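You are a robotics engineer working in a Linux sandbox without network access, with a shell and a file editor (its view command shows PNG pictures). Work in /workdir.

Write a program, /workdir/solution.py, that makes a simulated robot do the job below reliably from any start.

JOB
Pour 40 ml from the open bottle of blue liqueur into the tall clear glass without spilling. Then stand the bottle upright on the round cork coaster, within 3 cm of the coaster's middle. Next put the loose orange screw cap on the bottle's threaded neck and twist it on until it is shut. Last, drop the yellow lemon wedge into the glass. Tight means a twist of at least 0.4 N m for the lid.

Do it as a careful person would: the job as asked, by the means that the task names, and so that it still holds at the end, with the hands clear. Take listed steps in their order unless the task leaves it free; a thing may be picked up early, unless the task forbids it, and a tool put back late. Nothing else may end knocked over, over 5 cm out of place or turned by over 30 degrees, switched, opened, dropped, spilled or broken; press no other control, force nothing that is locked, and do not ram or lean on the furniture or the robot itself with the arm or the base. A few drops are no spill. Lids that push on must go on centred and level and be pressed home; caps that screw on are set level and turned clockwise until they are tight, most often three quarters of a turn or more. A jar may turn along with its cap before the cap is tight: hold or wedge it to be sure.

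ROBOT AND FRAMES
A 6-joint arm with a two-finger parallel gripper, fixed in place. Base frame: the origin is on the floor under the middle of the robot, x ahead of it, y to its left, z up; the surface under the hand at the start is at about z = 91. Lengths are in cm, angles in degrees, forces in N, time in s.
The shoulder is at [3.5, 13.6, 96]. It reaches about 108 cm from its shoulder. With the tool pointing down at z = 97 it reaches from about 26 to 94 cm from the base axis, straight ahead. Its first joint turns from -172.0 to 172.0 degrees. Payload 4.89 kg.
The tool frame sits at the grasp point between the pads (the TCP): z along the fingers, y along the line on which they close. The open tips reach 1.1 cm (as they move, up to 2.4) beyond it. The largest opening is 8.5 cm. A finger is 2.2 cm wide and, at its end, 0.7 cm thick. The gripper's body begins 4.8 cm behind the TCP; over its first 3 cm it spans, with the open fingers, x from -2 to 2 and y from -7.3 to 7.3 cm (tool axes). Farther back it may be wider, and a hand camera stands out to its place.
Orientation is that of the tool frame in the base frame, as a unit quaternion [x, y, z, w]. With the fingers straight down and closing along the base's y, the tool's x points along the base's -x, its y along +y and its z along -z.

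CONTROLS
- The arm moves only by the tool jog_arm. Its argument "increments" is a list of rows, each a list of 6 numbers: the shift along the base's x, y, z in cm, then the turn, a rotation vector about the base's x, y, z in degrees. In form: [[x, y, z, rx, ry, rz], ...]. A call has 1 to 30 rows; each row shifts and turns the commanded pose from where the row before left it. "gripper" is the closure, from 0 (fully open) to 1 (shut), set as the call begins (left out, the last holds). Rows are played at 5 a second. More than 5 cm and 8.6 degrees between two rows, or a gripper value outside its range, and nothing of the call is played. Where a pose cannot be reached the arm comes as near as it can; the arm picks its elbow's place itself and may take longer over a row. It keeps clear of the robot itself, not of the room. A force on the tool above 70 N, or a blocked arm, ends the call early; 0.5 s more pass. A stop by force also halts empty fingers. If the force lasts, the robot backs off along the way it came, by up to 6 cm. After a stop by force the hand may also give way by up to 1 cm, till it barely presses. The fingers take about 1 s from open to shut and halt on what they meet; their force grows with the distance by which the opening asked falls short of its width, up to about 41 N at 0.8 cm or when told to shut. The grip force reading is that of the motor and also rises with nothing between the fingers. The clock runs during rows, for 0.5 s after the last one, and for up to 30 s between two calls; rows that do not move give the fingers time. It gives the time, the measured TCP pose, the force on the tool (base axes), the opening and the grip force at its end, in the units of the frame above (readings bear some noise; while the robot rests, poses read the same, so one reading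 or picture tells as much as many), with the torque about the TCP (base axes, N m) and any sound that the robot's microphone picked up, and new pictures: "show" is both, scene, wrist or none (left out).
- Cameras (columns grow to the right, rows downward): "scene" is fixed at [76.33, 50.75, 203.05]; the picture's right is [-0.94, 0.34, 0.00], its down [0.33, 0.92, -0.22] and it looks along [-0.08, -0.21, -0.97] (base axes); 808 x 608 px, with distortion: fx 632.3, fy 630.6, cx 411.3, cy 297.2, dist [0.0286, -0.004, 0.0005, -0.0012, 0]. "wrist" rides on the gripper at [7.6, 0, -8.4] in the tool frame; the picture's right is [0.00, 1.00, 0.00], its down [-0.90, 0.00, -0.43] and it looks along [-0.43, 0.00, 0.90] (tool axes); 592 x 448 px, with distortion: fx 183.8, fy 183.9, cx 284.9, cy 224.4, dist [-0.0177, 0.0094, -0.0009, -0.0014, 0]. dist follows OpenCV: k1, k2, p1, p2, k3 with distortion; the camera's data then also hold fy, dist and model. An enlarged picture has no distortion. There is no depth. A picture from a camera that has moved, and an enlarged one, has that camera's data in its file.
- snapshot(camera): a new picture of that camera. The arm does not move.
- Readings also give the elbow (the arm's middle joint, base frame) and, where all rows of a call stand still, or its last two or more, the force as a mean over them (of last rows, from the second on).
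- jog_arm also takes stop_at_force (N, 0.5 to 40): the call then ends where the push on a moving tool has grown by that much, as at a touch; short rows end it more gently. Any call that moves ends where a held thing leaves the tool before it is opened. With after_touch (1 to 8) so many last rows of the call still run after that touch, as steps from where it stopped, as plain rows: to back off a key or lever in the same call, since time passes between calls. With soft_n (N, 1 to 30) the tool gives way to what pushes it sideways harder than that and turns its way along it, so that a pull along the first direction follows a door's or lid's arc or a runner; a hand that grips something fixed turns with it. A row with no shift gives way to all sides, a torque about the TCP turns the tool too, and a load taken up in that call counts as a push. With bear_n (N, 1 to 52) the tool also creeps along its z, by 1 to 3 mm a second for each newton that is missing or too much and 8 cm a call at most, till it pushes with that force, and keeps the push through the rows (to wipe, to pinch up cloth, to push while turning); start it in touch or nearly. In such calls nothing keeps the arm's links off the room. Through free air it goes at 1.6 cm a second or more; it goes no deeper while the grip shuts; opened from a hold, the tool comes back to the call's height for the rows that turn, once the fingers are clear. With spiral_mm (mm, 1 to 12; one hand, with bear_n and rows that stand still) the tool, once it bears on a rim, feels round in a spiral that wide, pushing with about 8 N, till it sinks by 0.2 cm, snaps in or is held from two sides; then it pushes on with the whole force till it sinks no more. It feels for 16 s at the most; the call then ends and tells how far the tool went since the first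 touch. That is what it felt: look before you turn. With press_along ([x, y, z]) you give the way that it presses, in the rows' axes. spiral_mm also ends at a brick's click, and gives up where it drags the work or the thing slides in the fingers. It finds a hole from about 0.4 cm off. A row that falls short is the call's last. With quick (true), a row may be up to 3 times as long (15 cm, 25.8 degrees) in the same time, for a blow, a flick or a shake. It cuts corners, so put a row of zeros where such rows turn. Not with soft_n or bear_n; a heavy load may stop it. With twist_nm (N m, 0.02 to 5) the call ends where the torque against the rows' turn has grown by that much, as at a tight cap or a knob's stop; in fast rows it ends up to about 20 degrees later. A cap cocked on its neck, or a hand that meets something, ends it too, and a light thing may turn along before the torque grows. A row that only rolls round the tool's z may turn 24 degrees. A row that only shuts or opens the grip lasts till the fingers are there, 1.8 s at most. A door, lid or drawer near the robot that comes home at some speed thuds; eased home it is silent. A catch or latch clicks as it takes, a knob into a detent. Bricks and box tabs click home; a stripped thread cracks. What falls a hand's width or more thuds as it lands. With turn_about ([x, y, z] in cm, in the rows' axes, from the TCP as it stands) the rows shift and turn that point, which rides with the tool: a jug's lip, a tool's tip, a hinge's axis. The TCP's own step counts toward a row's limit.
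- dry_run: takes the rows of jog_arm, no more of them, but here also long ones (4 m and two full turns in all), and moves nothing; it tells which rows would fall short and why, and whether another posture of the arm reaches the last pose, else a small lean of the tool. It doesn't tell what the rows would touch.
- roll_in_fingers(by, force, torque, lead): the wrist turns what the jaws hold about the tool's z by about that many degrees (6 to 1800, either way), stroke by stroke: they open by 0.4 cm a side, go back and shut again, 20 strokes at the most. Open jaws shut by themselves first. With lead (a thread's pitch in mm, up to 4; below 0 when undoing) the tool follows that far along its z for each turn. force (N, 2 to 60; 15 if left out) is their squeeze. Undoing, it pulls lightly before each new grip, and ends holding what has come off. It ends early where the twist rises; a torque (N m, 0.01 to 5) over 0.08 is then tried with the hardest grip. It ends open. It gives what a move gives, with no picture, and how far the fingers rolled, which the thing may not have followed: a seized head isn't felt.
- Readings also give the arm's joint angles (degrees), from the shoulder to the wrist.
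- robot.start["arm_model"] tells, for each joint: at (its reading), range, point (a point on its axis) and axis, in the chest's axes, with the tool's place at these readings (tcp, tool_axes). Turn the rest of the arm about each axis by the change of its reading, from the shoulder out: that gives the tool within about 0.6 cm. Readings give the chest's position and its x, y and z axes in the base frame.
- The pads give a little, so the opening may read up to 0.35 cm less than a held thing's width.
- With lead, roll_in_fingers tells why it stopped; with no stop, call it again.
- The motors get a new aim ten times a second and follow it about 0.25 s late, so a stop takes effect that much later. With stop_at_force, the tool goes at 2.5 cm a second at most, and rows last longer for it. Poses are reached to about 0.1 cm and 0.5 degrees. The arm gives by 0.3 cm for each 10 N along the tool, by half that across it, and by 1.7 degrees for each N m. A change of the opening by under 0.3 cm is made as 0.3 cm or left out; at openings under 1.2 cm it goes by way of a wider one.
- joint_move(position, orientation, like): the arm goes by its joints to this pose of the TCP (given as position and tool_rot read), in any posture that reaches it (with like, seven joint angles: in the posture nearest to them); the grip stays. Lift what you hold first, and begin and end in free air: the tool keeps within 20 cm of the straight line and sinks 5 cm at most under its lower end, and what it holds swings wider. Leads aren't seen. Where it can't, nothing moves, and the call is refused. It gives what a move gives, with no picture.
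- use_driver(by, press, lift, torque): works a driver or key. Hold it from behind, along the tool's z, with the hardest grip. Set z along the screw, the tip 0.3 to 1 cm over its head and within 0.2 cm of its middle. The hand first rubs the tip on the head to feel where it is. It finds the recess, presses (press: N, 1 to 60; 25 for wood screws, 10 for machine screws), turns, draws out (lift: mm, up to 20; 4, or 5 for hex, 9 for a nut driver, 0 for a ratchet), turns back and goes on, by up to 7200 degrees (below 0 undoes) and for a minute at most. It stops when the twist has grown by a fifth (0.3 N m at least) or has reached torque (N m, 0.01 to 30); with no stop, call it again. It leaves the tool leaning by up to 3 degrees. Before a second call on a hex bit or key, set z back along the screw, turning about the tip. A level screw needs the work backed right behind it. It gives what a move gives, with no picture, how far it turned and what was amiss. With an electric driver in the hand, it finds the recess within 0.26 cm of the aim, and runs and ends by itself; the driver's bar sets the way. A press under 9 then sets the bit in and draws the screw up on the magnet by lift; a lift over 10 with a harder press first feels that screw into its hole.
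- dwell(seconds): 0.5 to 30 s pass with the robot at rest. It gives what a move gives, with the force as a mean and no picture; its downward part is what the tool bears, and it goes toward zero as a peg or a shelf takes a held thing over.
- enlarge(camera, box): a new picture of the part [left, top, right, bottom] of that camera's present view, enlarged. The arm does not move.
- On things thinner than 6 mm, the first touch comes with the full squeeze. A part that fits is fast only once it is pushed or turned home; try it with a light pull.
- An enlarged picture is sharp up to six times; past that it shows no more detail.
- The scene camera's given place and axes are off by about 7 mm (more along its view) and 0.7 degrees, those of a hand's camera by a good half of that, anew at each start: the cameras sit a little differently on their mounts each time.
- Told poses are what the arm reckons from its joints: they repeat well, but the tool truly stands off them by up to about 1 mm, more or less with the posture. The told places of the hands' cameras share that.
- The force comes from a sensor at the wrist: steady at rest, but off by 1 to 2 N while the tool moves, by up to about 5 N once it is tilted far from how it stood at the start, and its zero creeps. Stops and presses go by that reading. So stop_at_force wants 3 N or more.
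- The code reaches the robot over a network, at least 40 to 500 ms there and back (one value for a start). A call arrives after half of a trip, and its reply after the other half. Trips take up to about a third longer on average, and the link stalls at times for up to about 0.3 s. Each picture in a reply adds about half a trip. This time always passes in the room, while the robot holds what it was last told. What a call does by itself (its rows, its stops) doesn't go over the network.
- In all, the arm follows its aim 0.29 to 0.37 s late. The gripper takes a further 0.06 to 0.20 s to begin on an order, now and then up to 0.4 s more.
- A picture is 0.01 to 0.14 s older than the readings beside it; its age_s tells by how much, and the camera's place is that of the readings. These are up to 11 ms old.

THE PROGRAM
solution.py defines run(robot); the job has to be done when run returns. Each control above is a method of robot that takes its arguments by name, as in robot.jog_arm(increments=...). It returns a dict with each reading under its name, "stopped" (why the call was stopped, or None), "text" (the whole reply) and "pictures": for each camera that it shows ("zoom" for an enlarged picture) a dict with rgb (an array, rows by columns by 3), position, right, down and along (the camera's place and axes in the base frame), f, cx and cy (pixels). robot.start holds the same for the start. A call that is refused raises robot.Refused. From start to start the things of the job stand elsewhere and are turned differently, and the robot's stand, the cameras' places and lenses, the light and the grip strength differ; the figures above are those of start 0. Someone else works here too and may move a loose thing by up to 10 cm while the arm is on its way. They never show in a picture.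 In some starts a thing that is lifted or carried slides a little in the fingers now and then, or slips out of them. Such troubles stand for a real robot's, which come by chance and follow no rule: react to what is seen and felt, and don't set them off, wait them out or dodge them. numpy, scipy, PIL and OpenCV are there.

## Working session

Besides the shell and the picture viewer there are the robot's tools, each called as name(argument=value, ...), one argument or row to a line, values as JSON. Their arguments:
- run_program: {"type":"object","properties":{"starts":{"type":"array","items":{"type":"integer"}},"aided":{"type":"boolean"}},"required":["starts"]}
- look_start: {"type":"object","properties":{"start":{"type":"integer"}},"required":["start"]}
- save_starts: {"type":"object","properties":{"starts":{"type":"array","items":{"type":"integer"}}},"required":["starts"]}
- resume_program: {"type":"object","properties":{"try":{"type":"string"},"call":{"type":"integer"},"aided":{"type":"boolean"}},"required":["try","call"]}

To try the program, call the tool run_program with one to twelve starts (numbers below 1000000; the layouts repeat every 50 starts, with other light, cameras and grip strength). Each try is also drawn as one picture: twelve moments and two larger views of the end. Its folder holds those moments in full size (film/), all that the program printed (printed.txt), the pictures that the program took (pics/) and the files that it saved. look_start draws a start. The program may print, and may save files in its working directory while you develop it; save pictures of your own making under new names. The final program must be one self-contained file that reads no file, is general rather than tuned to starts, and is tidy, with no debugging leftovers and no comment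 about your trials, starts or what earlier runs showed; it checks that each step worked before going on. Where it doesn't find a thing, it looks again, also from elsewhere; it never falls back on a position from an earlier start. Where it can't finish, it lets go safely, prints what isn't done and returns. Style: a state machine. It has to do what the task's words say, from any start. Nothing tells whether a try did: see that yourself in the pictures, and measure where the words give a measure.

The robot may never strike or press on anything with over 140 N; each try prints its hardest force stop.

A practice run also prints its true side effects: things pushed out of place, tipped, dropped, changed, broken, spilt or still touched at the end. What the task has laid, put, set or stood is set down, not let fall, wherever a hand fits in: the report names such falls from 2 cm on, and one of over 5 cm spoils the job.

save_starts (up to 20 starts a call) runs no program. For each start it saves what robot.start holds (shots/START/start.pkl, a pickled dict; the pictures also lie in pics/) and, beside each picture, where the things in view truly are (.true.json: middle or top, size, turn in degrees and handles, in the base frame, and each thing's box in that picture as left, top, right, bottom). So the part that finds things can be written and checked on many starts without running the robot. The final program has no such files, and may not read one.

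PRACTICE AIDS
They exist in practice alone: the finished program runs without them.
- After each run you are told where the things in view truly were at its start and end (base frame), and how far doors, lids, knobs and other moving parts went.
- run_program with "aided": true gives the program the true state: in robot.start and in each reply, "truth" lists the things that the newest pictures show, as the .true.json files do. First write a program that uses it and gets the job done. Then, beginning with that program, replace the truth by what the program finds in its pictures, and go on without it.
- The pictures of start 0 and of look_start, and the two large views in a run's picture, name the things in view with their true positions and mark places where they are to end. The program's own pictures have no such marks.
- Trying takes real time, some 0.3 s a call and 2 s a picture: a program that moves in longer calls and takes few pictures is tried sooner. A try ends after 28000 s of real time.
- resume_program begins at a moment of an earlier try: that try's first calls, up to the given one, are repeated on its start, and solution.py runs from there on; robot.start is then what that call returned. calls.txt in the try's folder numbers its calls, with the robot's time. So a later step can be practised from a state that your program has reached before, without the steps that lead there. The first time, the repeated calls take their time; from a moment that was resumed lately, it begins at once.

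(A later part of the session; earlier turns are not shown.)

```bash
cd /workdir; ls; ls dev dev/src runs | head -100; cat dev/build.sh; cat dev/src/a_head.py
```

```text
dev
pics
runs
shots
solution.py
start0
dev:
__pycache__
build.sh
core.py
lib.py
low.pkl
m.jpg
mont.py
o.jpg
sheet.py
sheet0.jpg
sheet1.jpg
sheet2.jpg
sheet3.jpg
sheet4.jpg
src
t1.py
t2.py
t3.py
t4.py
t4.txt
t5.py
t6.py
t7.py
tab.py
vis.py

dev/src:
a_head.py
b_room.py
c_vision.py

runs:
002_start1
005_start0
006_start0
007_start0
008_start0
009_start0
010_start0
011_start0
012_start0
013_start0
014_start0
015_start0
015_start1
015_start2
015_start3
015_start4
015_start5
015_start6
015_start7
016_start6
017_start6
018_start6
019_start6
020_start6
021_start6
022_start6
023_start6
024_start6
025_start6
cd /workdir/dev/src && cat [a-z]_*.py > ../core.py
"""Pour a measure of liqueur, stand and cap the bottle, and garnish the glass.

The fixed camera finds the things and notices when they are moved. The hand camera, calibrated on
the coaster, gives the places that the fingers go to, and the level in the glass. Lengths are in cm,
angles in degrees, forces in N, torques in N m and volumes in ml.
"""
import itertools

import cv2
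import numpy as np
from numpy.linalg import norm
from scipy.optimize import least_squares
from scipy.spatial.transform import Rotation

# The job.
MEASURE = 40.0
TIGHT = 0.4

# The things.
COUNTER = 91.0
COASTER_RADIUS, COASTER_HEIGHT = 5.0, 0.6
BOTTLE_RADIUS, BOTTLE_HEIGHT = 3.7, 29.8
MOUTH_RADIUS = 1.27
COLLAR_RADIUS, COLLAR_FOOT, COLLAR_TOP = 1.73, 27.15, 27.5
CAP_RADIUS, CAP_HEIGHT = 1.75, 2.4
CAPPED_HEIGHT = 30.1
RIM_RADIUS, GLASS_HEIGHT = 3.05, 15.0
BORE_RADIUS, GLASS_FLOOR = 2.73, 1.2
WEDGE_LENGTH, WEDGE_WIDTH, WEDGE_HEIGHT = 4.8, 2.1, 1.8
NEWTON_PER_ML = 0.0105

# The arm and its hand.
BASE = np.array([6.0, 0.0, 96.0])
UPPER_ARM, FOREARM, WRIST_SIDE, WRIST_OUT, HAND = 42.5, 39.2, 13.4, 10.0, 24.2
JOINT_RANGE = np.array([[-167, -92, 4, -63, -166, -172], [167, 109, 161, 270, 166, 172]])
OPEN, FINGER_TIP, FINGER_HALF_WIDTH, PALM = 8.5, 2.35, 1.1, 4.8
OVERHAND, SIDEWAYS = 1, -1  # the two postures of the wrist: the sign of the fifth joint
BOTTLE_GRIP = 12.0  # height of the grip above the bottle's foot

X, Y, UP = np.eye(3)
STILL = [0.0] * 6


class Trouble(Exception):
    """A step could not be carried through."""


# ---------------------------------------------------------------- geometry

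def turn(axis, degrees):
    return Rotation.from_rotvec(np.asarray(axis) * degrees, degrees=True).as_matrix()


def turn_between(first, second):
    """Rotation vector that takes the first axes to the second."""
    return Rotation.from_matrix(second @ np.swapaxes(first, -1, -2)).as_rotvec(degrees=True)


def heading(azimuth):
    return turn(UP, azimuth) @ X


def azimuth_of(vector):
    return np.degrees(np.arctan2(vector[1], vector[0]))


def at(spot, height):
    """The point that high above the counter at a spot."""
    return np.array([spot[0], spot[1], COUNTER + height])


def downward(azimuth, lean=0.0):
    """Fingers down with the camera towards the azimuth; a lean swings the fingers that way."""
    return turn(UP, azimuth) @ turn(Y, -lean) @ np.diag([1.0, -1.0, -1.0])


def level(azimuth):
    """Fingers level and pointing along the azimuth, with the camera on top."""
    return downward(azimuth, 90)


def skeleton(joints):
    """Tool place, tool axes and the points along the arm, for one or many sets of joint angles."""
    swing, shoulder, bend, pitch, yaw, roll = np.radians(np.moveaxis(joints, -1, 0))[..., None]
    ahead = np.cos(swing) * X + np.sin(swing) * Y
    left = np.cross(UP, ahead)

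    def tilted(angle):
        return np.sin(angle) * ahead + np.cos(angle) * UP

    elbow = BASE + UPPER_ARM * tilted(shoulder)
    first = elbow + FOREARM * tilted(shoulder + bend)
    second = first + WRIST_SIDE * left
    back, out = tilted(shoulder + bend - pitch), tilted(shoulder + bend - pitch + np.pi / 2)
    third = second + WRIST_OUT * out
    z, across = np.cos(yaw) * left - np.sin(yaw) * back, np.sin(yaw) * left + np.cos(yaw) * back
    x = np.sin(roll) * across - np.cos(roll) * out
    points = BASE + WRIST_SIDE * left, elbow + WRIST_SIDE * left, elbow, first, second, third
    return third + HAND * z, np.stack([x, np.cross(z, x), z], -1), np.stack(points, -2)


def joints_for(place, axes, posture):
    """Joint angles that reach a pose with the elbow up, or None."""
    wrist = place - HAND * axes[:, 2] - BASE
    if norm(wrist[:2]) < WRIST_SIDE + 3:
        return None
    swing = azimuth_of(wrist) - np.degrees(np.arcsin(WRIST_SIDE / norm(wrist[:2])))
    plane = turn(UP, swing)
    wrist, z = wrist @ plane, axes[:, 2] @ plane
    tilt = np.arctan2(-posture * z[0], -posture * z[2])
    out, up = wrist[0] - WRIST_OUT * np.cos(tilt), wrist[2] + WRIST_OUT * np.sin(tilt)
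    stretch = (out ** 2 + up ** 2 - UPPER_ARM ** 2 - FOREARM ** 2) / (2 * UPPER_ARM * FOREARM)
    if abs(stretch) > 1:
        return None
    bend = np.arccos(stretch)
    shoulder = np.arctan2(out, up) - np.arctan2(FOREARM * np.sin(bend), UPPER_ARM + FOREARM * stretch)
    yaw = posture * np.arccos(np.clip(z[1], -1, 1))
    joints = np.r_[swing, np.degrees([shoulder, bend, shoulder + bend - tilt, yaw]), 0.0]
    joints[3] = (joints[3] + 76) % 360 - 76
    joints[5] = azimuth_of(axes[:, 0] @ skeleton(joints)[1])
    return joints if (joints > JOINT_RANGE[0]).all() and (joints < JOINT_RANGE[1]).all() else None


def raised(joints, height, pull):
    """The same turn of the wrist, with the tool at least that high and drawn in by `pull`."""
    place, _, points = skeleton(joints)
    out, _, up = (points[3] - BASE) @ turn(UP, joints[0])
    reach = UPPER_ARM + FOREARM - 1.5
    up = min(up + max(height - place[2], 0), reach - 10)
    out = min(max(out - pull, min(out, 30)), np.sqrt(reach ** 2 - up ** 2))
    stretch = (out ** 2 + up ** 2 - UPPER_ARM ** 2 - FOREARM ** 2) / (2 * UPPER_ARM * FOREARM)
    bend = np.arccos(np.clip(stretch, -1, 1))
    shoulder = np.arctan2(out, up) - np.arctan2(FOREARM * np.sin(bend), UPPER_ARM + FOREARM * stretch)
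    shoulder, bend = np.degrees([shoulder, bend])
    pitch = joints[3] + shoulder + bend - joints[1] - joints[2]
    return np.array([joints[0], shoulder, bend, pitch, joints[4], joints[5]])


def between(corners, step):
    """Joint angles along straight legs through the corners, at most `step` apart."""
    legs = [np.linspace(a, b, int(abs(b - a).max() / step) + 2)[1:] for a, b in zip(corners, corners[1:])]
    return np.vstack([corners[0], *legs])
```

```bash
cd /workdir; cat dev/src/b_room.py
```

```text
# ---------------------------------------------------------------- room and planning

def hand_balls(gap, load):
    """Balls (x, y, z, radius) in the tool frame round the hand and what it holds."""
    half, tip = gap / 2, np.interp(gap, [3.4, 5, 7.3, OPEN], [FINGER_TIP, 2.15, 1.55, 1.1])
    finger = [(half + 0.3, tip - 1.1, 1.1), (half + 0.6, -1.3, 1.4), (half + 1.2, -3.6, 1.9),
              (4.2 + 0.3 * half, -6.3, 2.1), (3.8, -9.0, 2.6)]
    balls = [(0, side * y, z, radius) for y, z, radius in finger for side in (-1, 1)]
    balls += [(0, 0, -7.6, 2.7), (0, 0, -11.5, 4.3), (0, 0, -15.5, 4.5), (0, 0, -20, 4.8), (8.2, 0, -10, 3.3)]
    if load == "bottle":
        balls += [(x, 0, 0, 3.9) for x in (-8.1, -5, -2, 1, 4, 7)] + [(x, 0, 0, 1.8) for x in (12, 14.2, 16.4)]
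        balls += [(-11, y, z, 1.2) for y, z in ((2.8, 0), (-2.8, 0), (0, 2.8), (0, -2.8))]
    elif load:
        balls += [(x, 0, 1.2, 1.3) for x in (-1, 1)]
    return np.array(balls)


def arm_balls():
    """Balls round the arm: the shares of the skeleton's points in their centres, and their radii."""
    shares, radii = [], []
    for link, count, radius in ((0, 5, 6.5), (2, 6, 5.5), (3, 2, 6.0), (4, 2, 6.0)):
        for share in np.linspace(0, 1, count + 1)[1 if link != 2 else 0:]:
            shares.append(np.eye(6)[link] * (1 - share) + np.eye(6)[link + 1] * share)
            radii.append(radius)
    return np.array(shares), np.array(radii)


ARM_SHARES, ARM_RADII = arm_balls()
BIG_LINKS = 10  # the first so many balls lie where the hand could swing into its own arm

POSTS = {  # upright cylinders (radius, height) round each thing
    "bottle": [(BOTTLE_RADIUS, 23.5), (2.0, 31.0)],
    "glass": [(3.2, GLASS_HEIGHT)],
    "coaster": [(COASTER_RADIUS, COASTER_HEIGHT)],
    "cap": [(CAP_RADIUS, CAP_HEIGHT)],
    "lemon": [(WEDGE_LENGTH / 2, WEDGE_HEIGHT)],
    "lime": [(WEDGE_LENGTH / 2, WEDGE_HEIGHT)],
}


class Room:
    """Where the things stand, and which moves keep clear of them.

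    Walls run along the counter's edges, so the rectangle in those directions round everything that
    has stood in the room is free of them. Moves are chosen to stay inside it.
    """

    def __init__(self, eye):
        self.eye = eye
        self.spots = {}
        self.edges = np.eye(2)
        self.filled = [(*BASE[:2], 25.0)]

    def put(self, name, spot):
        self.spots[name] = np.array(spot[:2], float)
        self.filled.append((*spot[:2], POSTS[name][0][0] + 1.5))

    def balls(self, joints, gap, load):
        place, axes, points = skeleton(np.atleast_2d(joints))
        hand = hand_balls(gap, load)
        centres = place[:, None] + hand[:, :3] @ np.swapaxes(axes, 1, 2)
        return np.concatenate([ARM_SHARES @ points, centres], 1), np.r_[ARM_RADII, hand[:, 3]]

    def note_arm(self, joints, gap):
        centres, radii = self.balls(joints, gap, None)
        self.filled += [(x, y, radius) for (x, y, _), radius in zip(centres[0], radii)]

    def clearance(self, joints, gap, load=None, handled=()):
        """For each set of joint angles: the least gap to a thing, and the reach past the free rectangle."""
        centres, radii = self.balls(joints, gap, load)
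        posts = np.array([(*BASE[:2], 8.0, 12.0)] + [(*spot, *post) for name, spot in self.spots.items()
                                                     if name not in handled for post in POSTS[name]])
        beside = norm(centres[:, :, None, :2] - posts[:, :2], axis=-1) - posts[:, 2]
        above = centres[:, :, None, 2] - COUNTER - posts[:, 3]
        gaps = np.where((beside > 0) & (above > 0), np.hypot(beside, above), np.maximum(beside, above))
        gaps[:, :BIG_LINKS, 0] = np.inf
        gaps = np.minimum(gaps.min(-1), centres[..., 2] - COUNTER) - radii
        own = norm(centres[:, len(ARM_RADII):, None] - centres[:, None, :BIG_LINKS], axis=-1)
        own -= radii[len(ARM_RADII):, None] + radii[:BIG_LINKS]

        filled = np.array(self.filled)
        inside, ours = filled[:, :2] @ self.edges, centres[..., :2] @ self.edges
        low, high = (inside - filled[:, 2:]).min(0), (inside + filled[:, 2:]).max(0)
        past = np.maximum(low - ours, ours - high).max(-1) + radii
        return np.minimum(gaps.min(1), own.min((1, 2))), past.max(1).clip(0)

    def hidden(self, joints, gap, point, radius):
        """How deeply the arm stands in the fixed camera's view of a disc."""
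        centres, radii = self.balls(joints, gap, None)
        sight = (self.eye - point) / norm(self.eye - point)
        along = np.maximum((centres - point) @ sight, 0)
        return max(0.0, (radii + radius - norm(centres - point - along[..., None] * sight, axis=-1)).max())

    def cost(self, poses, posture, gap, load=None, handled=()):
        """How awkward a run of poses is: infinite if one is out of reach or touches something."""
        joints = []
        for pose in poses:
            joints.append(joints_for(*pose, posture))
            if joints[-1] is None:
                return np.inf
        joints = np.array(joints)
        gaps, past = self.clearance(joints, gap, load, handled)
        if gaps.min() < -0.3 or abs(np.diff(joints, axis=0)).max(initial=0) > 100:
            return np.inf
        wrist_in_line = np.maximum(abs(abs(joints[:, 4]) - 90) - 55, 0).max()
        stretched = np.maximum(abs(joints[:, 2] - 85) - 62, 0).max()
        return 3 * np.maximum(2.5 - gaps, 0).mean() ** 2 + 2 * past.max() + 0.4 * wrist_in_line + 0.3 * stretched

    def route(self, start, goal, gap, load=None):
        """Corners of a path in joint space that keeps clear of everything."""
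        margin = np.minimum(self.clearance(np.array([start, goal]), gap, load)[0] - 0.2, 3.5)
        ends = skeleton(np.array([start, goal]))[0]
        paths = [[start, goal]]
        for height, pull in itertools.product(COUNTER + np.array([8, 16, 24, 32, 38, 46, 54]), (0, 12, 25)):
            up, over = raised(start, height, pull), raised(goal, height, pull)
            straight_up, straight_down = raised(start, height, 0), raised(goal, height, 0)
            paths += [[start, up, goal], [start, over, goal], [start, up, over, goal]]
            for middle in ((up + over) / 2, np.r_[up[:3], over[3] + sum(up[1:3] - over[1:3]), over[4:]],
                           np.r_[over[:3], up[3] + sum(over[1:3] - up[1:3]), up[4:]]):
                paths.append([start, straight_up, middle, straight_down, goal])

        def cost(path):
            joints = between(path, 2.5)
            if (joints < JOINT_RANGE[0] - 3).any() or (joints > JOINT_RANGE[1] + 3).any():
                return np.inf
            gaps, past = self.clearance(joints, gap, load)
            place = skeleton(joints)[0]
            wanted = np.minimum(margin + 0.25 * norm(place[:, None] - ends, axis=-1), 3.5).min(1)
            if (gaps < np.minimum(wanted, 1.0) - 0.5).any():
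                return np.inf
            return norm(np.diff(place, axis=0), axis=1).sum() / 10 + len(joints) / 20 \
                + 8 * np.maximum(wanted - gaps, 0).max() + 2 * past.max()

        return cheapest(((cost(path), path) for path in paths), "no clear way for the arm")


def cheapest(options, trouble):
    cost, choice = min(options, key=lambda option: option[0], default=(np.inf, None))
    if not np.isfinite(cost):
        raise Trouble(trouble)
    return choice


def azimuths(spot, widest=80, step=8):
    """Directions for a level hand at a spot, with a small cost for turning away from the robot's own."""
    return [(abs(off) / 60, azimuth_of(spot - BASE[:2]) + off) for off in range(-widest, widest + 1, step)]


def plan_calibration(room):
    """Two heights over the coaster, and at each two turns of the hand half a circle apart."""
    def options():
        spot = room.spots["coaster"]
        inward = np.r_[BASE[:2] - spot, 0] / norm(BASE[:2] - spot)
        for azimuth, (low, high), shift in itertools.product(
                azimuth_of(inward) + np.arange(-15, 166, 30), ((6, 21), (10, 24), (18, 33)), range(0, 360, 60)):
            aside = heading(shift)
            places = at(spot, high) + 6 * aside + 0.2 * high * inward, at(spot, low) + 0.2 * low * (aside + inward)
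            poses = [(place, downward(azimuth - roll)) for roll in range(0, 181, 30) for place in places]
            yield room.cost(poses, OVERHAND, OPEN) + low / 3, (places, azimuth)
    return cheapest(options(), "no room to look at the coaster")


def bottle_poses(spot, azimuth, base=0.0):
    """The hand round a bottle that stands `base` above the counter, short of it, and looking down on it."""
    axes = level(azimuth)
    grip = at(spot, base + BOTTLE_GRIP)
    return [(grip, axes), (grip - 7.5 * axes[:, 2], axes), (grip - 7.5 * axes[:, 2] + 17 * UP, axes)]


def plan_bottle_grip(room, spot, base=0.0):
    def options():
        for extra, azimuth in azimuths(spot):
            poses = bottle_poses(spot, azimuth, base)
            lifted = [(poses[0][0] + rise * UP, poses[0][1]) for rise in (3, 6)]
            yield extra + room.cost(poses, SIDEWAYS, OPEN, None, ["bottle"]) \
                + room.cost(lifted, SIDEWAYS, 7.3, "bottle", ["bottle"]), azimuth
    return cheapest(options(), "no way to have the hand round the bottle")


class Pour:
    """Poses that tip the held bottle over the glass by rolling the level hand."""

    def __init__(self, glass, azimuth, side):
        self.glass, self.azimuth, self.side = glass, azimuth, side
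        self.mouth = (BOTTLE_HEIGHT - BOTTLE_GRIP) * X  # in the tool frame

    def axes(self, tilt):
        return level(self.azimuth) @ turn(UP, self.side * tilt)

    def pose(self, tilt, flowing):
        """The pose at a tilt, for a bottle that begins to run at about the tilt `flowing`."""
        lip = self.mouth + self.side * MOUTH_RADIUS * Y
        target = at(self.glass, GLASS_HEIGHT + 2.0) - 0.6 * self.side * level(self.azimuth)[:, 1]
        place = target - self.axes(max(tilt, flowing)) @ lip
        lowest = BOTTLE_GRIP * np.cos(np.radians(tilt)) + BOTTLE_RADIUS * np.sin(np.radians(tilt))
        place[2] = max(place[2], COUNTER + lowest + 4.0)
        return place, self.axes(tilt)

    def gauging(self, flowing):
        """The pose, drawn back from the glass, in which the hand camera sees the level."""
        place, axes = self.pose(flowing - 22, flowing)
        return place - 16 * axes[:, 2] - 2 * UP, axes


def plan_pour(room, flowing):
    def options():
        glass = room.spots["glass"]
        for (extra, azimuth), side in itertools.product(azimuths(glass, 96), (1, -1)):
            pour = Pour(glass, azimuth, side)
            poses = [pour.pose(tilt, flowing) for tilt in (0, 25, 50, flowing - 15, flowing + 5)]
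            cost = room.cost([pour.gauging(flowing), *poses], SIDEWAYS, 7.3, "bottle", ["glass"])
            if np.isfinite(cost):
                joints = joints_for(*poses[3], SIDEWAYS)
                yield extra + cost + room.hidden(joints, 7.3, at(glass, GLASS_HEIGHT + 2), 4.0), pour
    return cheapest(options(), "no way to tip the bottle over the glass")


def palm_pose(spot, azimuth, above=0.0):
    """The open hand with its palm on the cap of the bottle that stands on the coaster."""
    return at(spot, COASTER_HEIGHT + CAPPED_HEIGHT - PALM + above), downward(azimuth)


def plan_stand(room):
    """The coaster's middle, or as little nearer to the robot as lets the palm reach the cap."""
    middle = room.spots["coaster"]
    inward = (BASE[:2] - middle) / norm(BASE[:2] - middle)
    for shift in np.arange(0, 2.5, 0.2):
        spot = middle + shift * inward
        joints = joints_for(*palm_pose(spot, azimuth_of(inward), 0.5), OVERHAND)
        if joints is not None and joints[2] > 14:
            break
    return spot


def plan_screwing(room, leans):
    """The lean of the fingers on the cap, the azimuth to begin at, and how far one stroke turns."""
    def options():
        spot = room.spots["bottle"]
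        inward = azimuth_of(BASE[:2] - spot)
        grip = at(spot, COASTER_HEIGHT + BOTTLE_HEIGHT + 1.0)
        for lean, azimuth in itertools.product(leans, inward + np.arange(-40, 181, 10)):
            cost = room.cost([(grip + 3.5 * UP, downward(azimuth, lean))], OVERHAND, 3.5, "cap", ["bottle"])
            stroke = 0
            while stroke < 320 and np.isfinite(cost):
                poses = [(grip, downward(azimuth - angle, lean)) for angle in (stroke, stroke + 20)]
                more = room.cost(poses, OVERHAND, 5.0, None, ["bottle"])
                if more > cost + 12:
                    break
                stroke += 20
            if stroke >= 60:
                yield cost + abs(lean) / 2 + (320 - stroke) / 25, (lean, azimuth, stroke)
    return cheapest(options(), "no way to bring the cap onto the bottle")


def pinch_place(spot, axes, gap, floor):
    """Where the tool goes so that the pads close on a low thing with their lowest corner at `floor`."""
    corner = FINGER_TIP * -axes[2, 2] + FINGER_HALF_WIDTH * abs(axes[2, 0]) + (gap / 2 + 0.7) * abs(axes[2, 1])
    place = at(spot, 0) - (FINGER_TIP - 0.9) * axes[:, 2]
    place[2] = COUNTER + floor + corner
    return place


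def pinch_poses(spot, axes, gap, floor):
    """The pinch itself, and the pose above it from which the hand camera looks."""
    place = pinch_place(spot, axes, gap, floor)
    return [(place, axes), (place + 2.5 * UP - 4.5 * axes[:, 2], axes)]


def plan_cap_grip(room, lean):
    def options():
        spot = room.spots["cap"]
        for off in range(-160, 161, 20):
            axes = downward(azimuth_of(BASE[:2] - spot) + off, lean)
            yield room.cost(pinch_poses(spot, axes, 5.5, 0.5), OVERHAND, 5.5, None, ["cap"]) + abs(off - 60) / 200, axes
    return cheapest(options(), "no way to take the cap")


def plan_lemon_grip(room, lengthwise):
    """Tool axes that close the fingers across the wedge, leaning only as much as the reach asks."""
    def options():
        for back, skew, lean, bank in itertools.product(
                (0, 180), (0, -12, 12), (0, -15, 15, -30, 30, -42, 42, -54, 54), (0, -8, 8, -16, 16)):
            axes = downward(lengthwise + back + skew, lean) @ turn(X, bank)
            poses = pinch_poses(room.spots["lemon"], axes, 4.5, 0.2)
            yield room.cost(poses, OVERHAND, 4.5, None, ["lemon"]) + abs(skew) / 3 + abs(lean) / 8 + abs(bank) / 2, axes
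    return cheapest(options(), "no way to take the lemon wedge")


def plan_drop(room, held):
    """A pose that holds the wedge end down over the glass; `held` is its middle and length in the tool frame."""
    def options():
        glass = room.spots["glass"]
        middle, lengthwise = held
        for off, lean in itertools.product(range(-170, 181, 15), range(-80, 81, 10)):
            axes = downward(azimuth_of(glass - BASE[:2]) + off, lean)
            slope = np.degrees(np.arcsin(abs(axes[2] @ lengthwise)))
            place = at(glass, GLASS_HEIGHT + 2.6) - axes @ middle
            if slope > 45:
                yield room.cost([(place, axes), (place + 5 * UP, axes)], OVERHAND, 4.5, "lemon") \
                    + max(70 - slope, 0) / 5 + abs(lean) / 40, (place, axes)
    return cheapest(options(), "no way to hold the wedge over the glass")
```

```bash
cd /workdir; cat dev/src/c_vision.py; cat dev/lib.py; cat dev/mont.py
```

```text
# ---------------------------------------------------------------- pictures

class View:
    """A picture with its camera; `mount` (shift, turn) corrects the camera's told pose."""

    def __init__(self, picture, mount):
        self.rgb = picture["rgb"].astype(np.float32)
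        self.told_place = np.array(picture["position"], float)
        self.told_axes = np.column_stack([picture[axis] for axis in ("right", "down", "along")])
        self.focal = np.array([picture["f"], picture.get("fy") or picture["f"]])
        self.middle = np.array([picture["cx"], picture["cy"]])
        self.size = np.array(self.rgb.shape[1::-1])
        self.lens = np.zeros(5) if picture.get("dist") is None else np.array(picture["dist"], float)
        self.place, self.axes = self.mounted(mount)

    def mounted(self, mount):
        return self.told_place + self.told_axes @ mount[:3], self.told_axes @ turn(mount[3:], 1)

    def rays(self, points):
        """The points in the camera's own axes."""
        return (np.asarray(points, float) - self.place) @ self.axes

    def landing(self, rays, heights, mount):
        """Where rays would meet their heights if the camera were mounted otherwise."""
        place, axes = self.mounted(mount)
        rays = rays @ axes.T
        return place[:2] + rays[..., :2] * ((heights - place[2]) / rays[..., 2])[..., None]

    def pixels(self, points):
        rays = self.rays(points)
        x, y = np.moveaxis(rays[..., :2] / np.maximum(rays[..., 2:], 0.01), -1, 0).clip(-2, 2)
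        k1, k2, p1, p2, k3 = self.lens
        r2 = x * x + y * y
        gain = 1 + r2 * (k1 + r2 * (k2 + r2 * k3))
        return self.middle + self.focal * np.stack([x * gain + 2 * p1 * x * y + p2 * (r2 + 2 * x * x),
                                                    y * gain + 2 * p2 * x * y + p1 * (r2 + 2 * y * y)], -1)

    def shows(self, points):
        pixels = self.pixels(points)
        return ((pixels >= 0) & (pixels <= self.size - 1)).all(-1)

    def colours(self, grid):
        """The picture resampled at a grid of points in space."""
        pixels = self.pixels(grid).astype(np.float32)
        pitch = np.median(norm(np.diff(pixels, axis=1), axis=-1))
        source = blur(self.rgb, min(0.45 * pitch, 6)) if pitch > 1.5 else self.rgb
        return cv2.remap(source, pixels, None, cv2.INTER_LINEAR, borderMode=cv2.BORDER_REPLICATE)


def level_grid(spot, half, step, height):
    span = np.arange(-half, half + step / 2, step)
    x, y = np.meshgrid(spot[0] + span, spot[1] + span)
    return np.dstack([x, y, np.full_like(x, COUNTER + height)])


def blur(image, sigma):
    return cv2.GaussianBlur(image, (0, 0), sigma)


def lightness(colours):
    return np.log(colours.mean(-1) + 15)


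def tints(colours):
    """Red against blue, and green against red, each as a share of the brightness."""
    red, green, blue = np.moveaxis(colours, -1, 0)
    total = red + green + blue + 40
    return (red - blue) / total, (green - red) / total


def shifted(image, right, down):
    move = np.float32([[1, 0, right], [0, 1, down]])
    return cv2.warpAffine(image, move, image.shape[::-1], flags=cv2.INTER_LINEAR | cv2.WARP_INVERSE_MAP,
                          borderMode=cv2.BORDER_REPLICATE)


def ring_score(image, radius, width, full, count):
    """For each pixel, how much of the circle round it is a thin ridge `full` high (0 to 1)."""
    score = np.zeros_like(image)
    for angle in np.arange(count) * 2 * np.pi / count:
        c, s = np.cos(angle), np.sin(angle)
        ridge = image - np.maximum(shifted(image, width * c, width * s), shifted(image, -width * c, -width * s))
        score += shifted(np.clip(ridge / full, 0, 1), radius * c, radius * s)
    return score / count


def summit(grid, score, least):
    """The middle of the highest peak of a score, or None if it is too low."""
    top = grid[np.unravel_index(score.argmax(), score.shape)]
    weights = np.maximum(score - 0.8 * score.max(), 0) * (norm(grid - top, axis=-1) < 0.6)
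    return np.tensordot(weights, grid[..., :2], 2) / weights.sum() if score.max() >= least else None


def find_bottle(view, spot, half, base=0.0):
    """A dark mouth over an orange collar over blue liquid."""
    step = 0.16 if half > 8 else 0.08
    grid = level_grid(spot, half, step, base + BOTTLE_HEIGHT)
    mouth = ring_score(-blur(lightness(view.colours(grid)), 0.06 / step), MOUTH_RADIUS / step, 0.4 / step, 0.1, 16)
    warm = tints(view.colours(grid - (BOTTLE_HEIGHT - COLLAR_TOP + 0.2) * UP))[0]
    collar = ring_score(blur(warm, 0.11 / step), 1.6 / step, 0.7 / step, 0.05, 16)
    warm = tints(view.colours(grid - 16 * UP))[0]
    blue = blur(np.clip((cv2.blur(warm, (int(20 / step),) * 2) - warm) / 0.05, 0, 1), 1.5 / step)
    return summit(grid, np.cbrt(mouth * collar * blue) * view.shows(grid), 0.5)


def find_glass(view, spot, half, empty=True):
    """A thin dark ring at the height of the rim; an empty glass is hardly darker than the counter."""
    step = 0.14 if half > 8 else 0.07
    grid = level_grid(spot, half, step, GLASS_HEIGHT)
    light = blur(lightness(view.colours(grid)), 0.09 / step)
    score = ring_score(-light, RIM_RADIUS / step, 0.45 / step, 0.06, 28) * view.shows(grid)
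    if empty:
        shade = cv2.blur(light, (int(12 / step),) * 2) - blur(light, 1.2 / step)
        score *= np.clip(1.8 - shade / 0.15, 0, 1)
    return summit(grid, score, 0.55)


def find_low_things(view, spot, half, bottle=None):
    """Coaster, cap and wedges by colour and size: {name: (spot, azimuth of its length)}."""
    step = 0.2 if half > 8 else 0.08
    grid = level_grid(spot, half, step, 1.2)
    warm, leaf = (tint - np.median(tint) for tint in tints(view.colours(grid)))
    yellow = blur(warm + leaf / 2, 0.12 / step) * view.shows(grid)
    if bottle is not None:
        rays = grid - view.place
        share = ((bottle - view.place[:2]) * rays[..., :2]).sum(-1) / (rays[..., :2] ** 2 + 1e-6).sum(-1)
        mouth = max((COUNTER + BOTTLE_HEIGHT + 1 - view.place[2]) / rays[0, 0, 2], 0)
        nearest = view.place[:2] + share.clip(mouth, 1)[..., None] * rays[..., :2]
        yellow[norm(nearest - bottle, axis=-1) < BOTTLE_RADIUS + 0.3] = 0
    count, labels, stats, _ = cv2.connectedComponentsWithStats((yellow > 0.05).astype(np.uint8))
    found = {}
    for label in range(1, count):
        if stats[label, cv2.CC_STAT_AREA] * step ** 2 < 3:
            continue
        blob = labels == label
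        strength = np.percentile(yellow[blob], 80)
        blob &= yellow > strength / 2
        points = grid[blob][:, :2]
        spreads, directions = np.linalg.eigh(np.cov(points.T))
        width, length = 4 * np.sqrt(np.maximum(spreads, 0))
        hue = np.median(leaf[blob] / np.maximum(warm[blob], 0.01))
        misfits = {
            "coaster": [(width - 9.7) / 1.5, (length - 9.8) / 1.2, (hue + 0.45) / 0.25],
            "cap": [(width - 3.35) / 0.7, (length - 3.9) / 1.4, (hue + 0.45) / 0.25],
            "lemon": [(width - 2.1) / 0.9, (length - 4.3) / 0.9, (hue + 0.16) / 0.2],
            "lime": [(width - 2.2) / 1.0, (length - 4.3) / 1.0, (hue - 0.45) / 0.35],
        }
        name = min(misfits, key=lambda key: norm(misfits[key]))
        misfit = norm(misfits[name]) + max(0.09 - strength, 0) * 40
        if misfit < min(1.5, found.get(name, [np.inf])[0]):
            found[name] = misfit, points.mean(0), azimuth_of(directions[:, 1])
    return {name: (spot, lengthwise) for name, (_, spot, lengthwise) in found.items()}


def counter_edges(view, spots):
    """The two directions of the counter's edges, from the straight lines round the things."""
    grid = level_grid(np.mean(spots, 0), 55, 0.3, 0)
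    light = blur(lightness(view.colours(grid)), 1.0)
    slope = cv2.Scharr(light, cv2.CV_32F, 1, 0) + 1j * cv2.Scharr(light, cv2.CV_32F, 0, 1)
    weights = np.minimum(abs(slope), 1.0) ** 2 * cv2.erode(view.shows(grid).astype(np.uint8), np.ones((9, 9)))
    angles = np.degrees(np.angle(slope)) % 90
    votes = np.bincount(np.round(angles).astype(int).ravel() % 90, weights.ravel(), 90)
    return turn(UP, np.argmax(sum(np.roll(votes, k) for k in range(-2, 3))))[:2, :2]


def outline(view, spot, radius, foot, top, reach):
    """Points on the outline of an upright orange cylinder, each at the height of the edge that forms it."""
    angles = np.radians(np.arange(0, 360, 4))
    outward = np.column_stack([np.cos(angles), np.sin(angles), 0 * angles])
    rim = at(spot, 0) + radius * outward
    facing = ((view.place - rim) * outward).sum(1) > 0
    rim[:, 2] += np.where(facing, foot, top)
    offsets = np.linspace(-reach, reach, 61)
    scans = rim[:, None] + offsets[:, None] * outward[:, None]
    colours = cv2.GaussianBlur(view.colours(scans), (0, 1), 1.2)
    warm = tints(colours)[0]
    drop = warm[:, :-6] - warm[:, 6:]
    rows = np.arange(len(angles))
    near = abs(np.arange(drop.shape[1]) - drop.argmax(1)[:, None]) <= 4
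    weights = np.maximum(drop, 0) * near + 1e-9
    edge = (weights * offsets[3:-3]).sum(1) / weights.sum(1)
    good = (drop[rows, drop.argmax(1)] > 0.035) & view.shows(scans).all(1)
    return (rim + edge[:, None] * outward)[good]


def fit_round(view, spot, radius, foot, top):
    """The axis of an upright orange cylinder near a spot, or None if its outline is not there."""
    for reach in (0.8, 0.35):
        points = outline(view, spot, radius, foot, top, reach)[:, :2]
        if len(points) < 20:
            return None
        fit = least_squares(lambda centre: norm(points - centre, axis=1) - radius, spot, loss="cauchy",
                            f_scale=reach / 10)
        spot = fit.x
    return spot if (abs(fit.fun) < 0.1).sum() >= 25 else None


import numpy as np, cv2, pickle, json
from scipy.spatial.transform import Rotation as Rot
np.set_printoptions(precision=2,suppress=True,linewidth=200)
UP=np.array([0,0,1.])
def rot(axis,deg): 
    a=np.asarray(axis,float); return Rot.from_rotvec(a/np.linalg.norm(a)*np.radians(deg)).as_matrix()
def rotvec(R): return np.degrees(Rot.from_matrix(R).as_rotvec())
def heading(az): return np.array([np.cos(np.radians(az)),np.sin(np.radians(az)),0.])
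def frame(z,x):
    z=np.asarray(z,float);z=z/np.linalg.norm(z); x=np.asarray(x,float); x=x-z*(x@z); x/=np.linalg.norm(x)
    return np.column_stack([x,np.cross(z,x),z])
def side(az): return frame(heading(az),UP)
def down(az,lean=0):
    "camera side (tool x) toward az; lean tips fingers toward az"
    return frame(-UP*np.cos(np.radians(lean))+heading(az)*np.sin(np.radians(lean)),heading(az)*np.cos(np.radians(lean))+UP*np.sin(np.radians(lean)))
BASE=np.array([6,0,96.]);L1,L2,D4,D5,D6=42.5,39.2,13.4,10.,24.2
LIM=np.array([[-170,170],[-95,112],[2,164],[-66,273],[-170,170],[-175,175.]])
def fk(q):
    R0=rot(UP,q[0]); s=np.radians
    el=BASE+R0@[L1*np.sin(s(q[1])),0,L1*np.cos(s(q[1]))]
    w1=el+R0@[L2*np.sin(s(q[1]+q[2])),0,L2*np.cos(s(q[1]+q[2]))]
    w2=w1+R0[:,1]*D4
    Ra=R0@rot([0,1,0],q[1]+q[2]-q[3]); w3=w2+Ra[:,0]*D5
    R=Ra@rot([-1,0,0],q[4]-90)@np.diag([-1,1,-1.])@rot(UP,q[5])
    return w3+R[:,2]*D6,R,(el,w1,w2,w3)
def ik(p,R,flip):
    w=p-R[:,2]*D6-BASE; r=np.hypot(w[0],w[1])
    if r<D4+1: return None
    q0=np.degrees(np.arctan2(w[1],w[0])-np.arcsin(D4/r)); R0=rot(UP,q0)
    z=R0.T@R[:,2]; w=R0.T@w
    q4=flip*np.degrees(np.arccos(np.clip(z[1],-1,1)))
    a=np.degrees(np.arctan2(-flip*z[0],-flip*z[2]))
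    x,h=w[0]-D5*np.cos(np.radians(a)),w[2]+D5*np.sin(np.radians(a))
    c=(x*x+h*h-L1*L1-L2*L2)/(2*L1*L2)
    if abs(c)>1: return None
    q2=np.arccos(c); q1=np.arctan2(x,h)-np.arctan2(L2*np.sin(q2),L1+L2*np.cos(q2))
    q1,q2=np.degrees(q1),np.degrees(q2); q3=(q1+q2-a+76)%360-76
    M=(R0@rot([0,1,0],a)@rot([-1,0,0],q4-90)@np.diag([-1,1,-1.])).T@R
    return np.array([q0,q1,q2,q3,q4,np.degrees(np.arctan2(M[1,0],M[0,0]))])
def q7(q): return [float(v) for v in (q[0],q[1],0,*q[2:])]
def q6(r): q=r['joint angles']; return np.array([q[0],q[1],*q[3:]])
def pose(r): return np.array(r['position'],float),Rot.from_quat(r['tool_rot']).as_matrix()
def project(c,P):
    d=np.asarray(P,float)-c['position']; z=d@c['along']; x=d@c['right']/z; y=d@c['down']/z
    if c.get('dist') is not None:
        k1,k2,p1,p2,k3=c['dist']; r2=x*x+y*y; g=1+r2*(k1+r2*(k2+r2*k3))
        x,y=x*g+2*p1*x*y+p2*(r2+2*x*x),y*g+p1*(r2+2*y*y)+2*p2*x*y
    return np.stack([c['cx']+c['f']*x,c['cy']+c.get('fy',c['f'])*y],-1)
def rays(c,uv):
    uv=np.asarray(uv,float); x0=(uv[...,0]-c['cx'])/c['f']; y0=(uv[...,1]-c['cy'])/c.get('fy',c['f']); x,y=x0,y0
    if c.get('dist') is not None:
        k1,k2,p1,p2,k3=c['dist']
        for _ in range(10):
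            r2=x*x+y*y; g=1+r2*(k1+r2*(k2+r2*k3))
            x,y=(x0-2*p1*x*y-p2*(r2+2*x*x))/g,(y0-p1*(r2+2*y*y)-2*p2*x*y)/g
    return x[...,None]*c['right']+y[...,None]*c['down']+c['along']
def on_plane(c,uv,z):
    d=rays(c,uv); return c['position']+d*((z-c['position'][2])/d[...,2])[...,None]
def ortho(c,z,x0,x1,y0,y1,res):
    X,Y=np.meshgrid(np.arange(x0,x1,res),np.arange(y1,y0,-res))
    uv=project(c,np.stack([X,Y,np.full_like(X,z)],-1)).astype(np.float32)
    return cv2.remap(c['rgb'],uv[...,0],uv[...,1],cv2.INTER_LINEAR)
def load(i): return pickle.load(open(f'/workdir/shots/{i}/start.pkl','rb'))
def truth(i):
    T={}
    for c in('scene','wrist'):
        for t in json.load(open(f'/workdir/shots/{i}/pics/000_{c}.true.json'))['things']: T.setdefault(t['name'],t)
    return T
class Arm:
    def __init__(s,robot): s.robot=robot; s.r=robot.start; s.p,s.R=pose(s.r); s.n=0
    def take(s,r): s.r=r; s.p,s.R=pose(r); return r
    def jog(s,rows,**k): return s.take(s.robot.jog_arm(increments=np.asarray(rows,float).tolist(),**k))
    def go(s,p=None,R=None,v=4,w=7,**k):
        p=s.p if p is None else np.asarray(p,float); R=s.R if R is None else R
        dp=p-s.p; dr=rotvec(R@s.R.T); n=int(max(1,np.ceil(np.linalg.norm(dp)/v),np.ceil(np.linalg.norm(dr)/w)))
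        row=np.r_[dp,dr]/n
        q=q6(s.r)
        for i in range(1,n+1):
            q2=ik(s.p+dp*i/n,Rot.from_rotvec(np.radians(dr*i/n)).as_matrix()@s.R,np.sign(q[4]))
            assert q2 is not None and (q2>LIM[:,0]).all() and (q2<LIM[:,1]).all() and abs(q2-q).max()<60,('path',p,q,q2)
            q=q2
        while n>0:
            m=min(n,30); r=s.jog([row]*m,**k); n-=m
            if r['stopped']: break
        return r
    def jmove(s,p,R,flip):
        q=ik(np.asarray(p,float),R,flip)
        return s.take(s.robot.joint_move(position=[float(v) for v in p],orientation=Rot.from_matrix(R).as_quat().tolist(),like=q7(q)))
    def grip(s,gap,n=1,**k): return s.jog([[0]*6]*n,gripper=float(np.clip(1-gap/8.5,0,1)),**k)
    def keep(s,name,r):
        d=dict(r); pickle.dump(d,open(name+'.pkl','wb')); return r
    def snap(s,cam,name): return s.keep(name,s.robot.snapshot(camera=cam))
    def zoom(s,cam,box,name): return s.keep(name,s.robot.enlarge(camera=cam,box=[float(b) for b in box]))
    def look(s,name,P,w=50,cam='wrist',full=False):
        c=s.camera(cam); u,v=project(c,P); H,W=c['rgb'].shape[:2]; hh=w*H/W
        u=np.clip(u,w,W-w); v=np.clip(v,hh,H-hh)
        if full: s.snap(cam,'w'+name)
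        return s.zoom(cam,[u-w,v-hh,u+w,v+hh],'z'+name)
    def camera(s,cam):
        c=dict(START[cam])
        if cam=='wrist':
            c['position']=s.p+s.R@[7.6,0,-8.4]; c['right']=s.R[:,1]; c['down']=s.R@[-.9026,0,-.4305]; c['along']=s.R@[-.4305,0,.9026]
        return c
START={}
def use(i): START.update(load(i%50)['pictures'])
def pic(path):
    r=pickle.load(open(path,'rb')); return list(r['pictures'].values())[0]
def facing(c,P,w,z0,z1,res):
    "picture resampled on the upright plane through P that faces the camera"
    d=np.asarray(P,float)-c['position']; d[2]=0; D=np.linalg.norm(d); d/=D; s=np.cross(d,UP)
    U,Z=np.meshgrid(np.arange(-w,w,res),np.arange(z1,z0,-res))
    uv=project(c,np.asarray(P,float)+U[...,None]*s+Z[...,None]*UP).astype(np.float32)
    return cv2.remap(c['rgb'],uv[...,0],uv[...,1],cv2.INTER_CUBIC),D,c['position'][2]-P[2]
def grid(im,w,z0,z1,res,step=1):
    im=im[:,:,::-1].copy()
    for z in np.arange(np.ceil(z0),z1,step):
        y=int(round((z1-z)/res)); cv2.line(im,(0,y),(25,y),(0,0,255),1); cv2.putText(im,'%g'%z,(27,y+4),0,0.4,(0,0,255),1)
    for u in np.arange(-int(w),w,step):
        x=int(round((u+w)/res)); cv2.line(im,(x,0),(x,15),(0,0,255),1)
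    return im
def show(tag,r,names=('lid','blue curacao bottle','coaster')):
    std=('time','position','tool_rot','ft_force','wrist_torque','finger_gap','grasp_force','joint angles','elbow','chest','mean force','joints allow')
    s=' '.join(str(x) for x in (tag,r['time'],r['position'],'q6',r['joint angles'][6],'F',r['ft_force'],'T',r['wrist_torque'],r['finger_gap'],r['grasp_force'],(r['stopped'] or '')[:45],[l[:200] for l in r['text'].split('\n') if l and l!=r['stopped'] and not l.startswith(std)] or ''))
    for t in r.get('truth',[]):
        if t['name'] in names: s+=' |%s %s %g %g'%(t['name'][:4],t['centre'] if t['name']!='coaster' else '',t['yaw'],t['tilt'])
    with open('log.txt','a') as f: f.write(s.replace(', ',',')+'\n')
    return r
import sys,cv2,numpy as np
def mont(ims,cols,h=None,out='/workdir/dev/m.jpg',labels=None):
    h=h or max(i.shape[0] for i in ims)
    ims=[cv2.resize(i,(int(round(i.shape[1]*h/i.shape[0])),h),interpolation=cv2.INTER_AREA if i.shape[0]>h else cv2.INTER_LINEAR) for i in ims]
    w=max(i.shape[1] for i in ims); ims=[np.pad(i,((0,0),(0,w-i.shape[1]),(0,0))) for i in ims]
    if labels:
        for i,l in zip(ims,labels): cv2.putText(i,str(l),(4,16),0,0.5,(0,255,0),1)
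    while len(ims)%cols: ims.append(np.zeros_like(ims[0]))
    cv2.imwrite(out,np.vstack([np.hstack(ims[k:k+cols]) for k in range(0,len(ims),cols)]),[1,92])
if __name__=='__main__':
    mont([cv2.imread(f) for f in sys.argv[3:]],int(sys.argv[1]),int(sys.argv[2]),labels=[f.split('/')[-1][:-4] for f in sys.argv[3:]])
```

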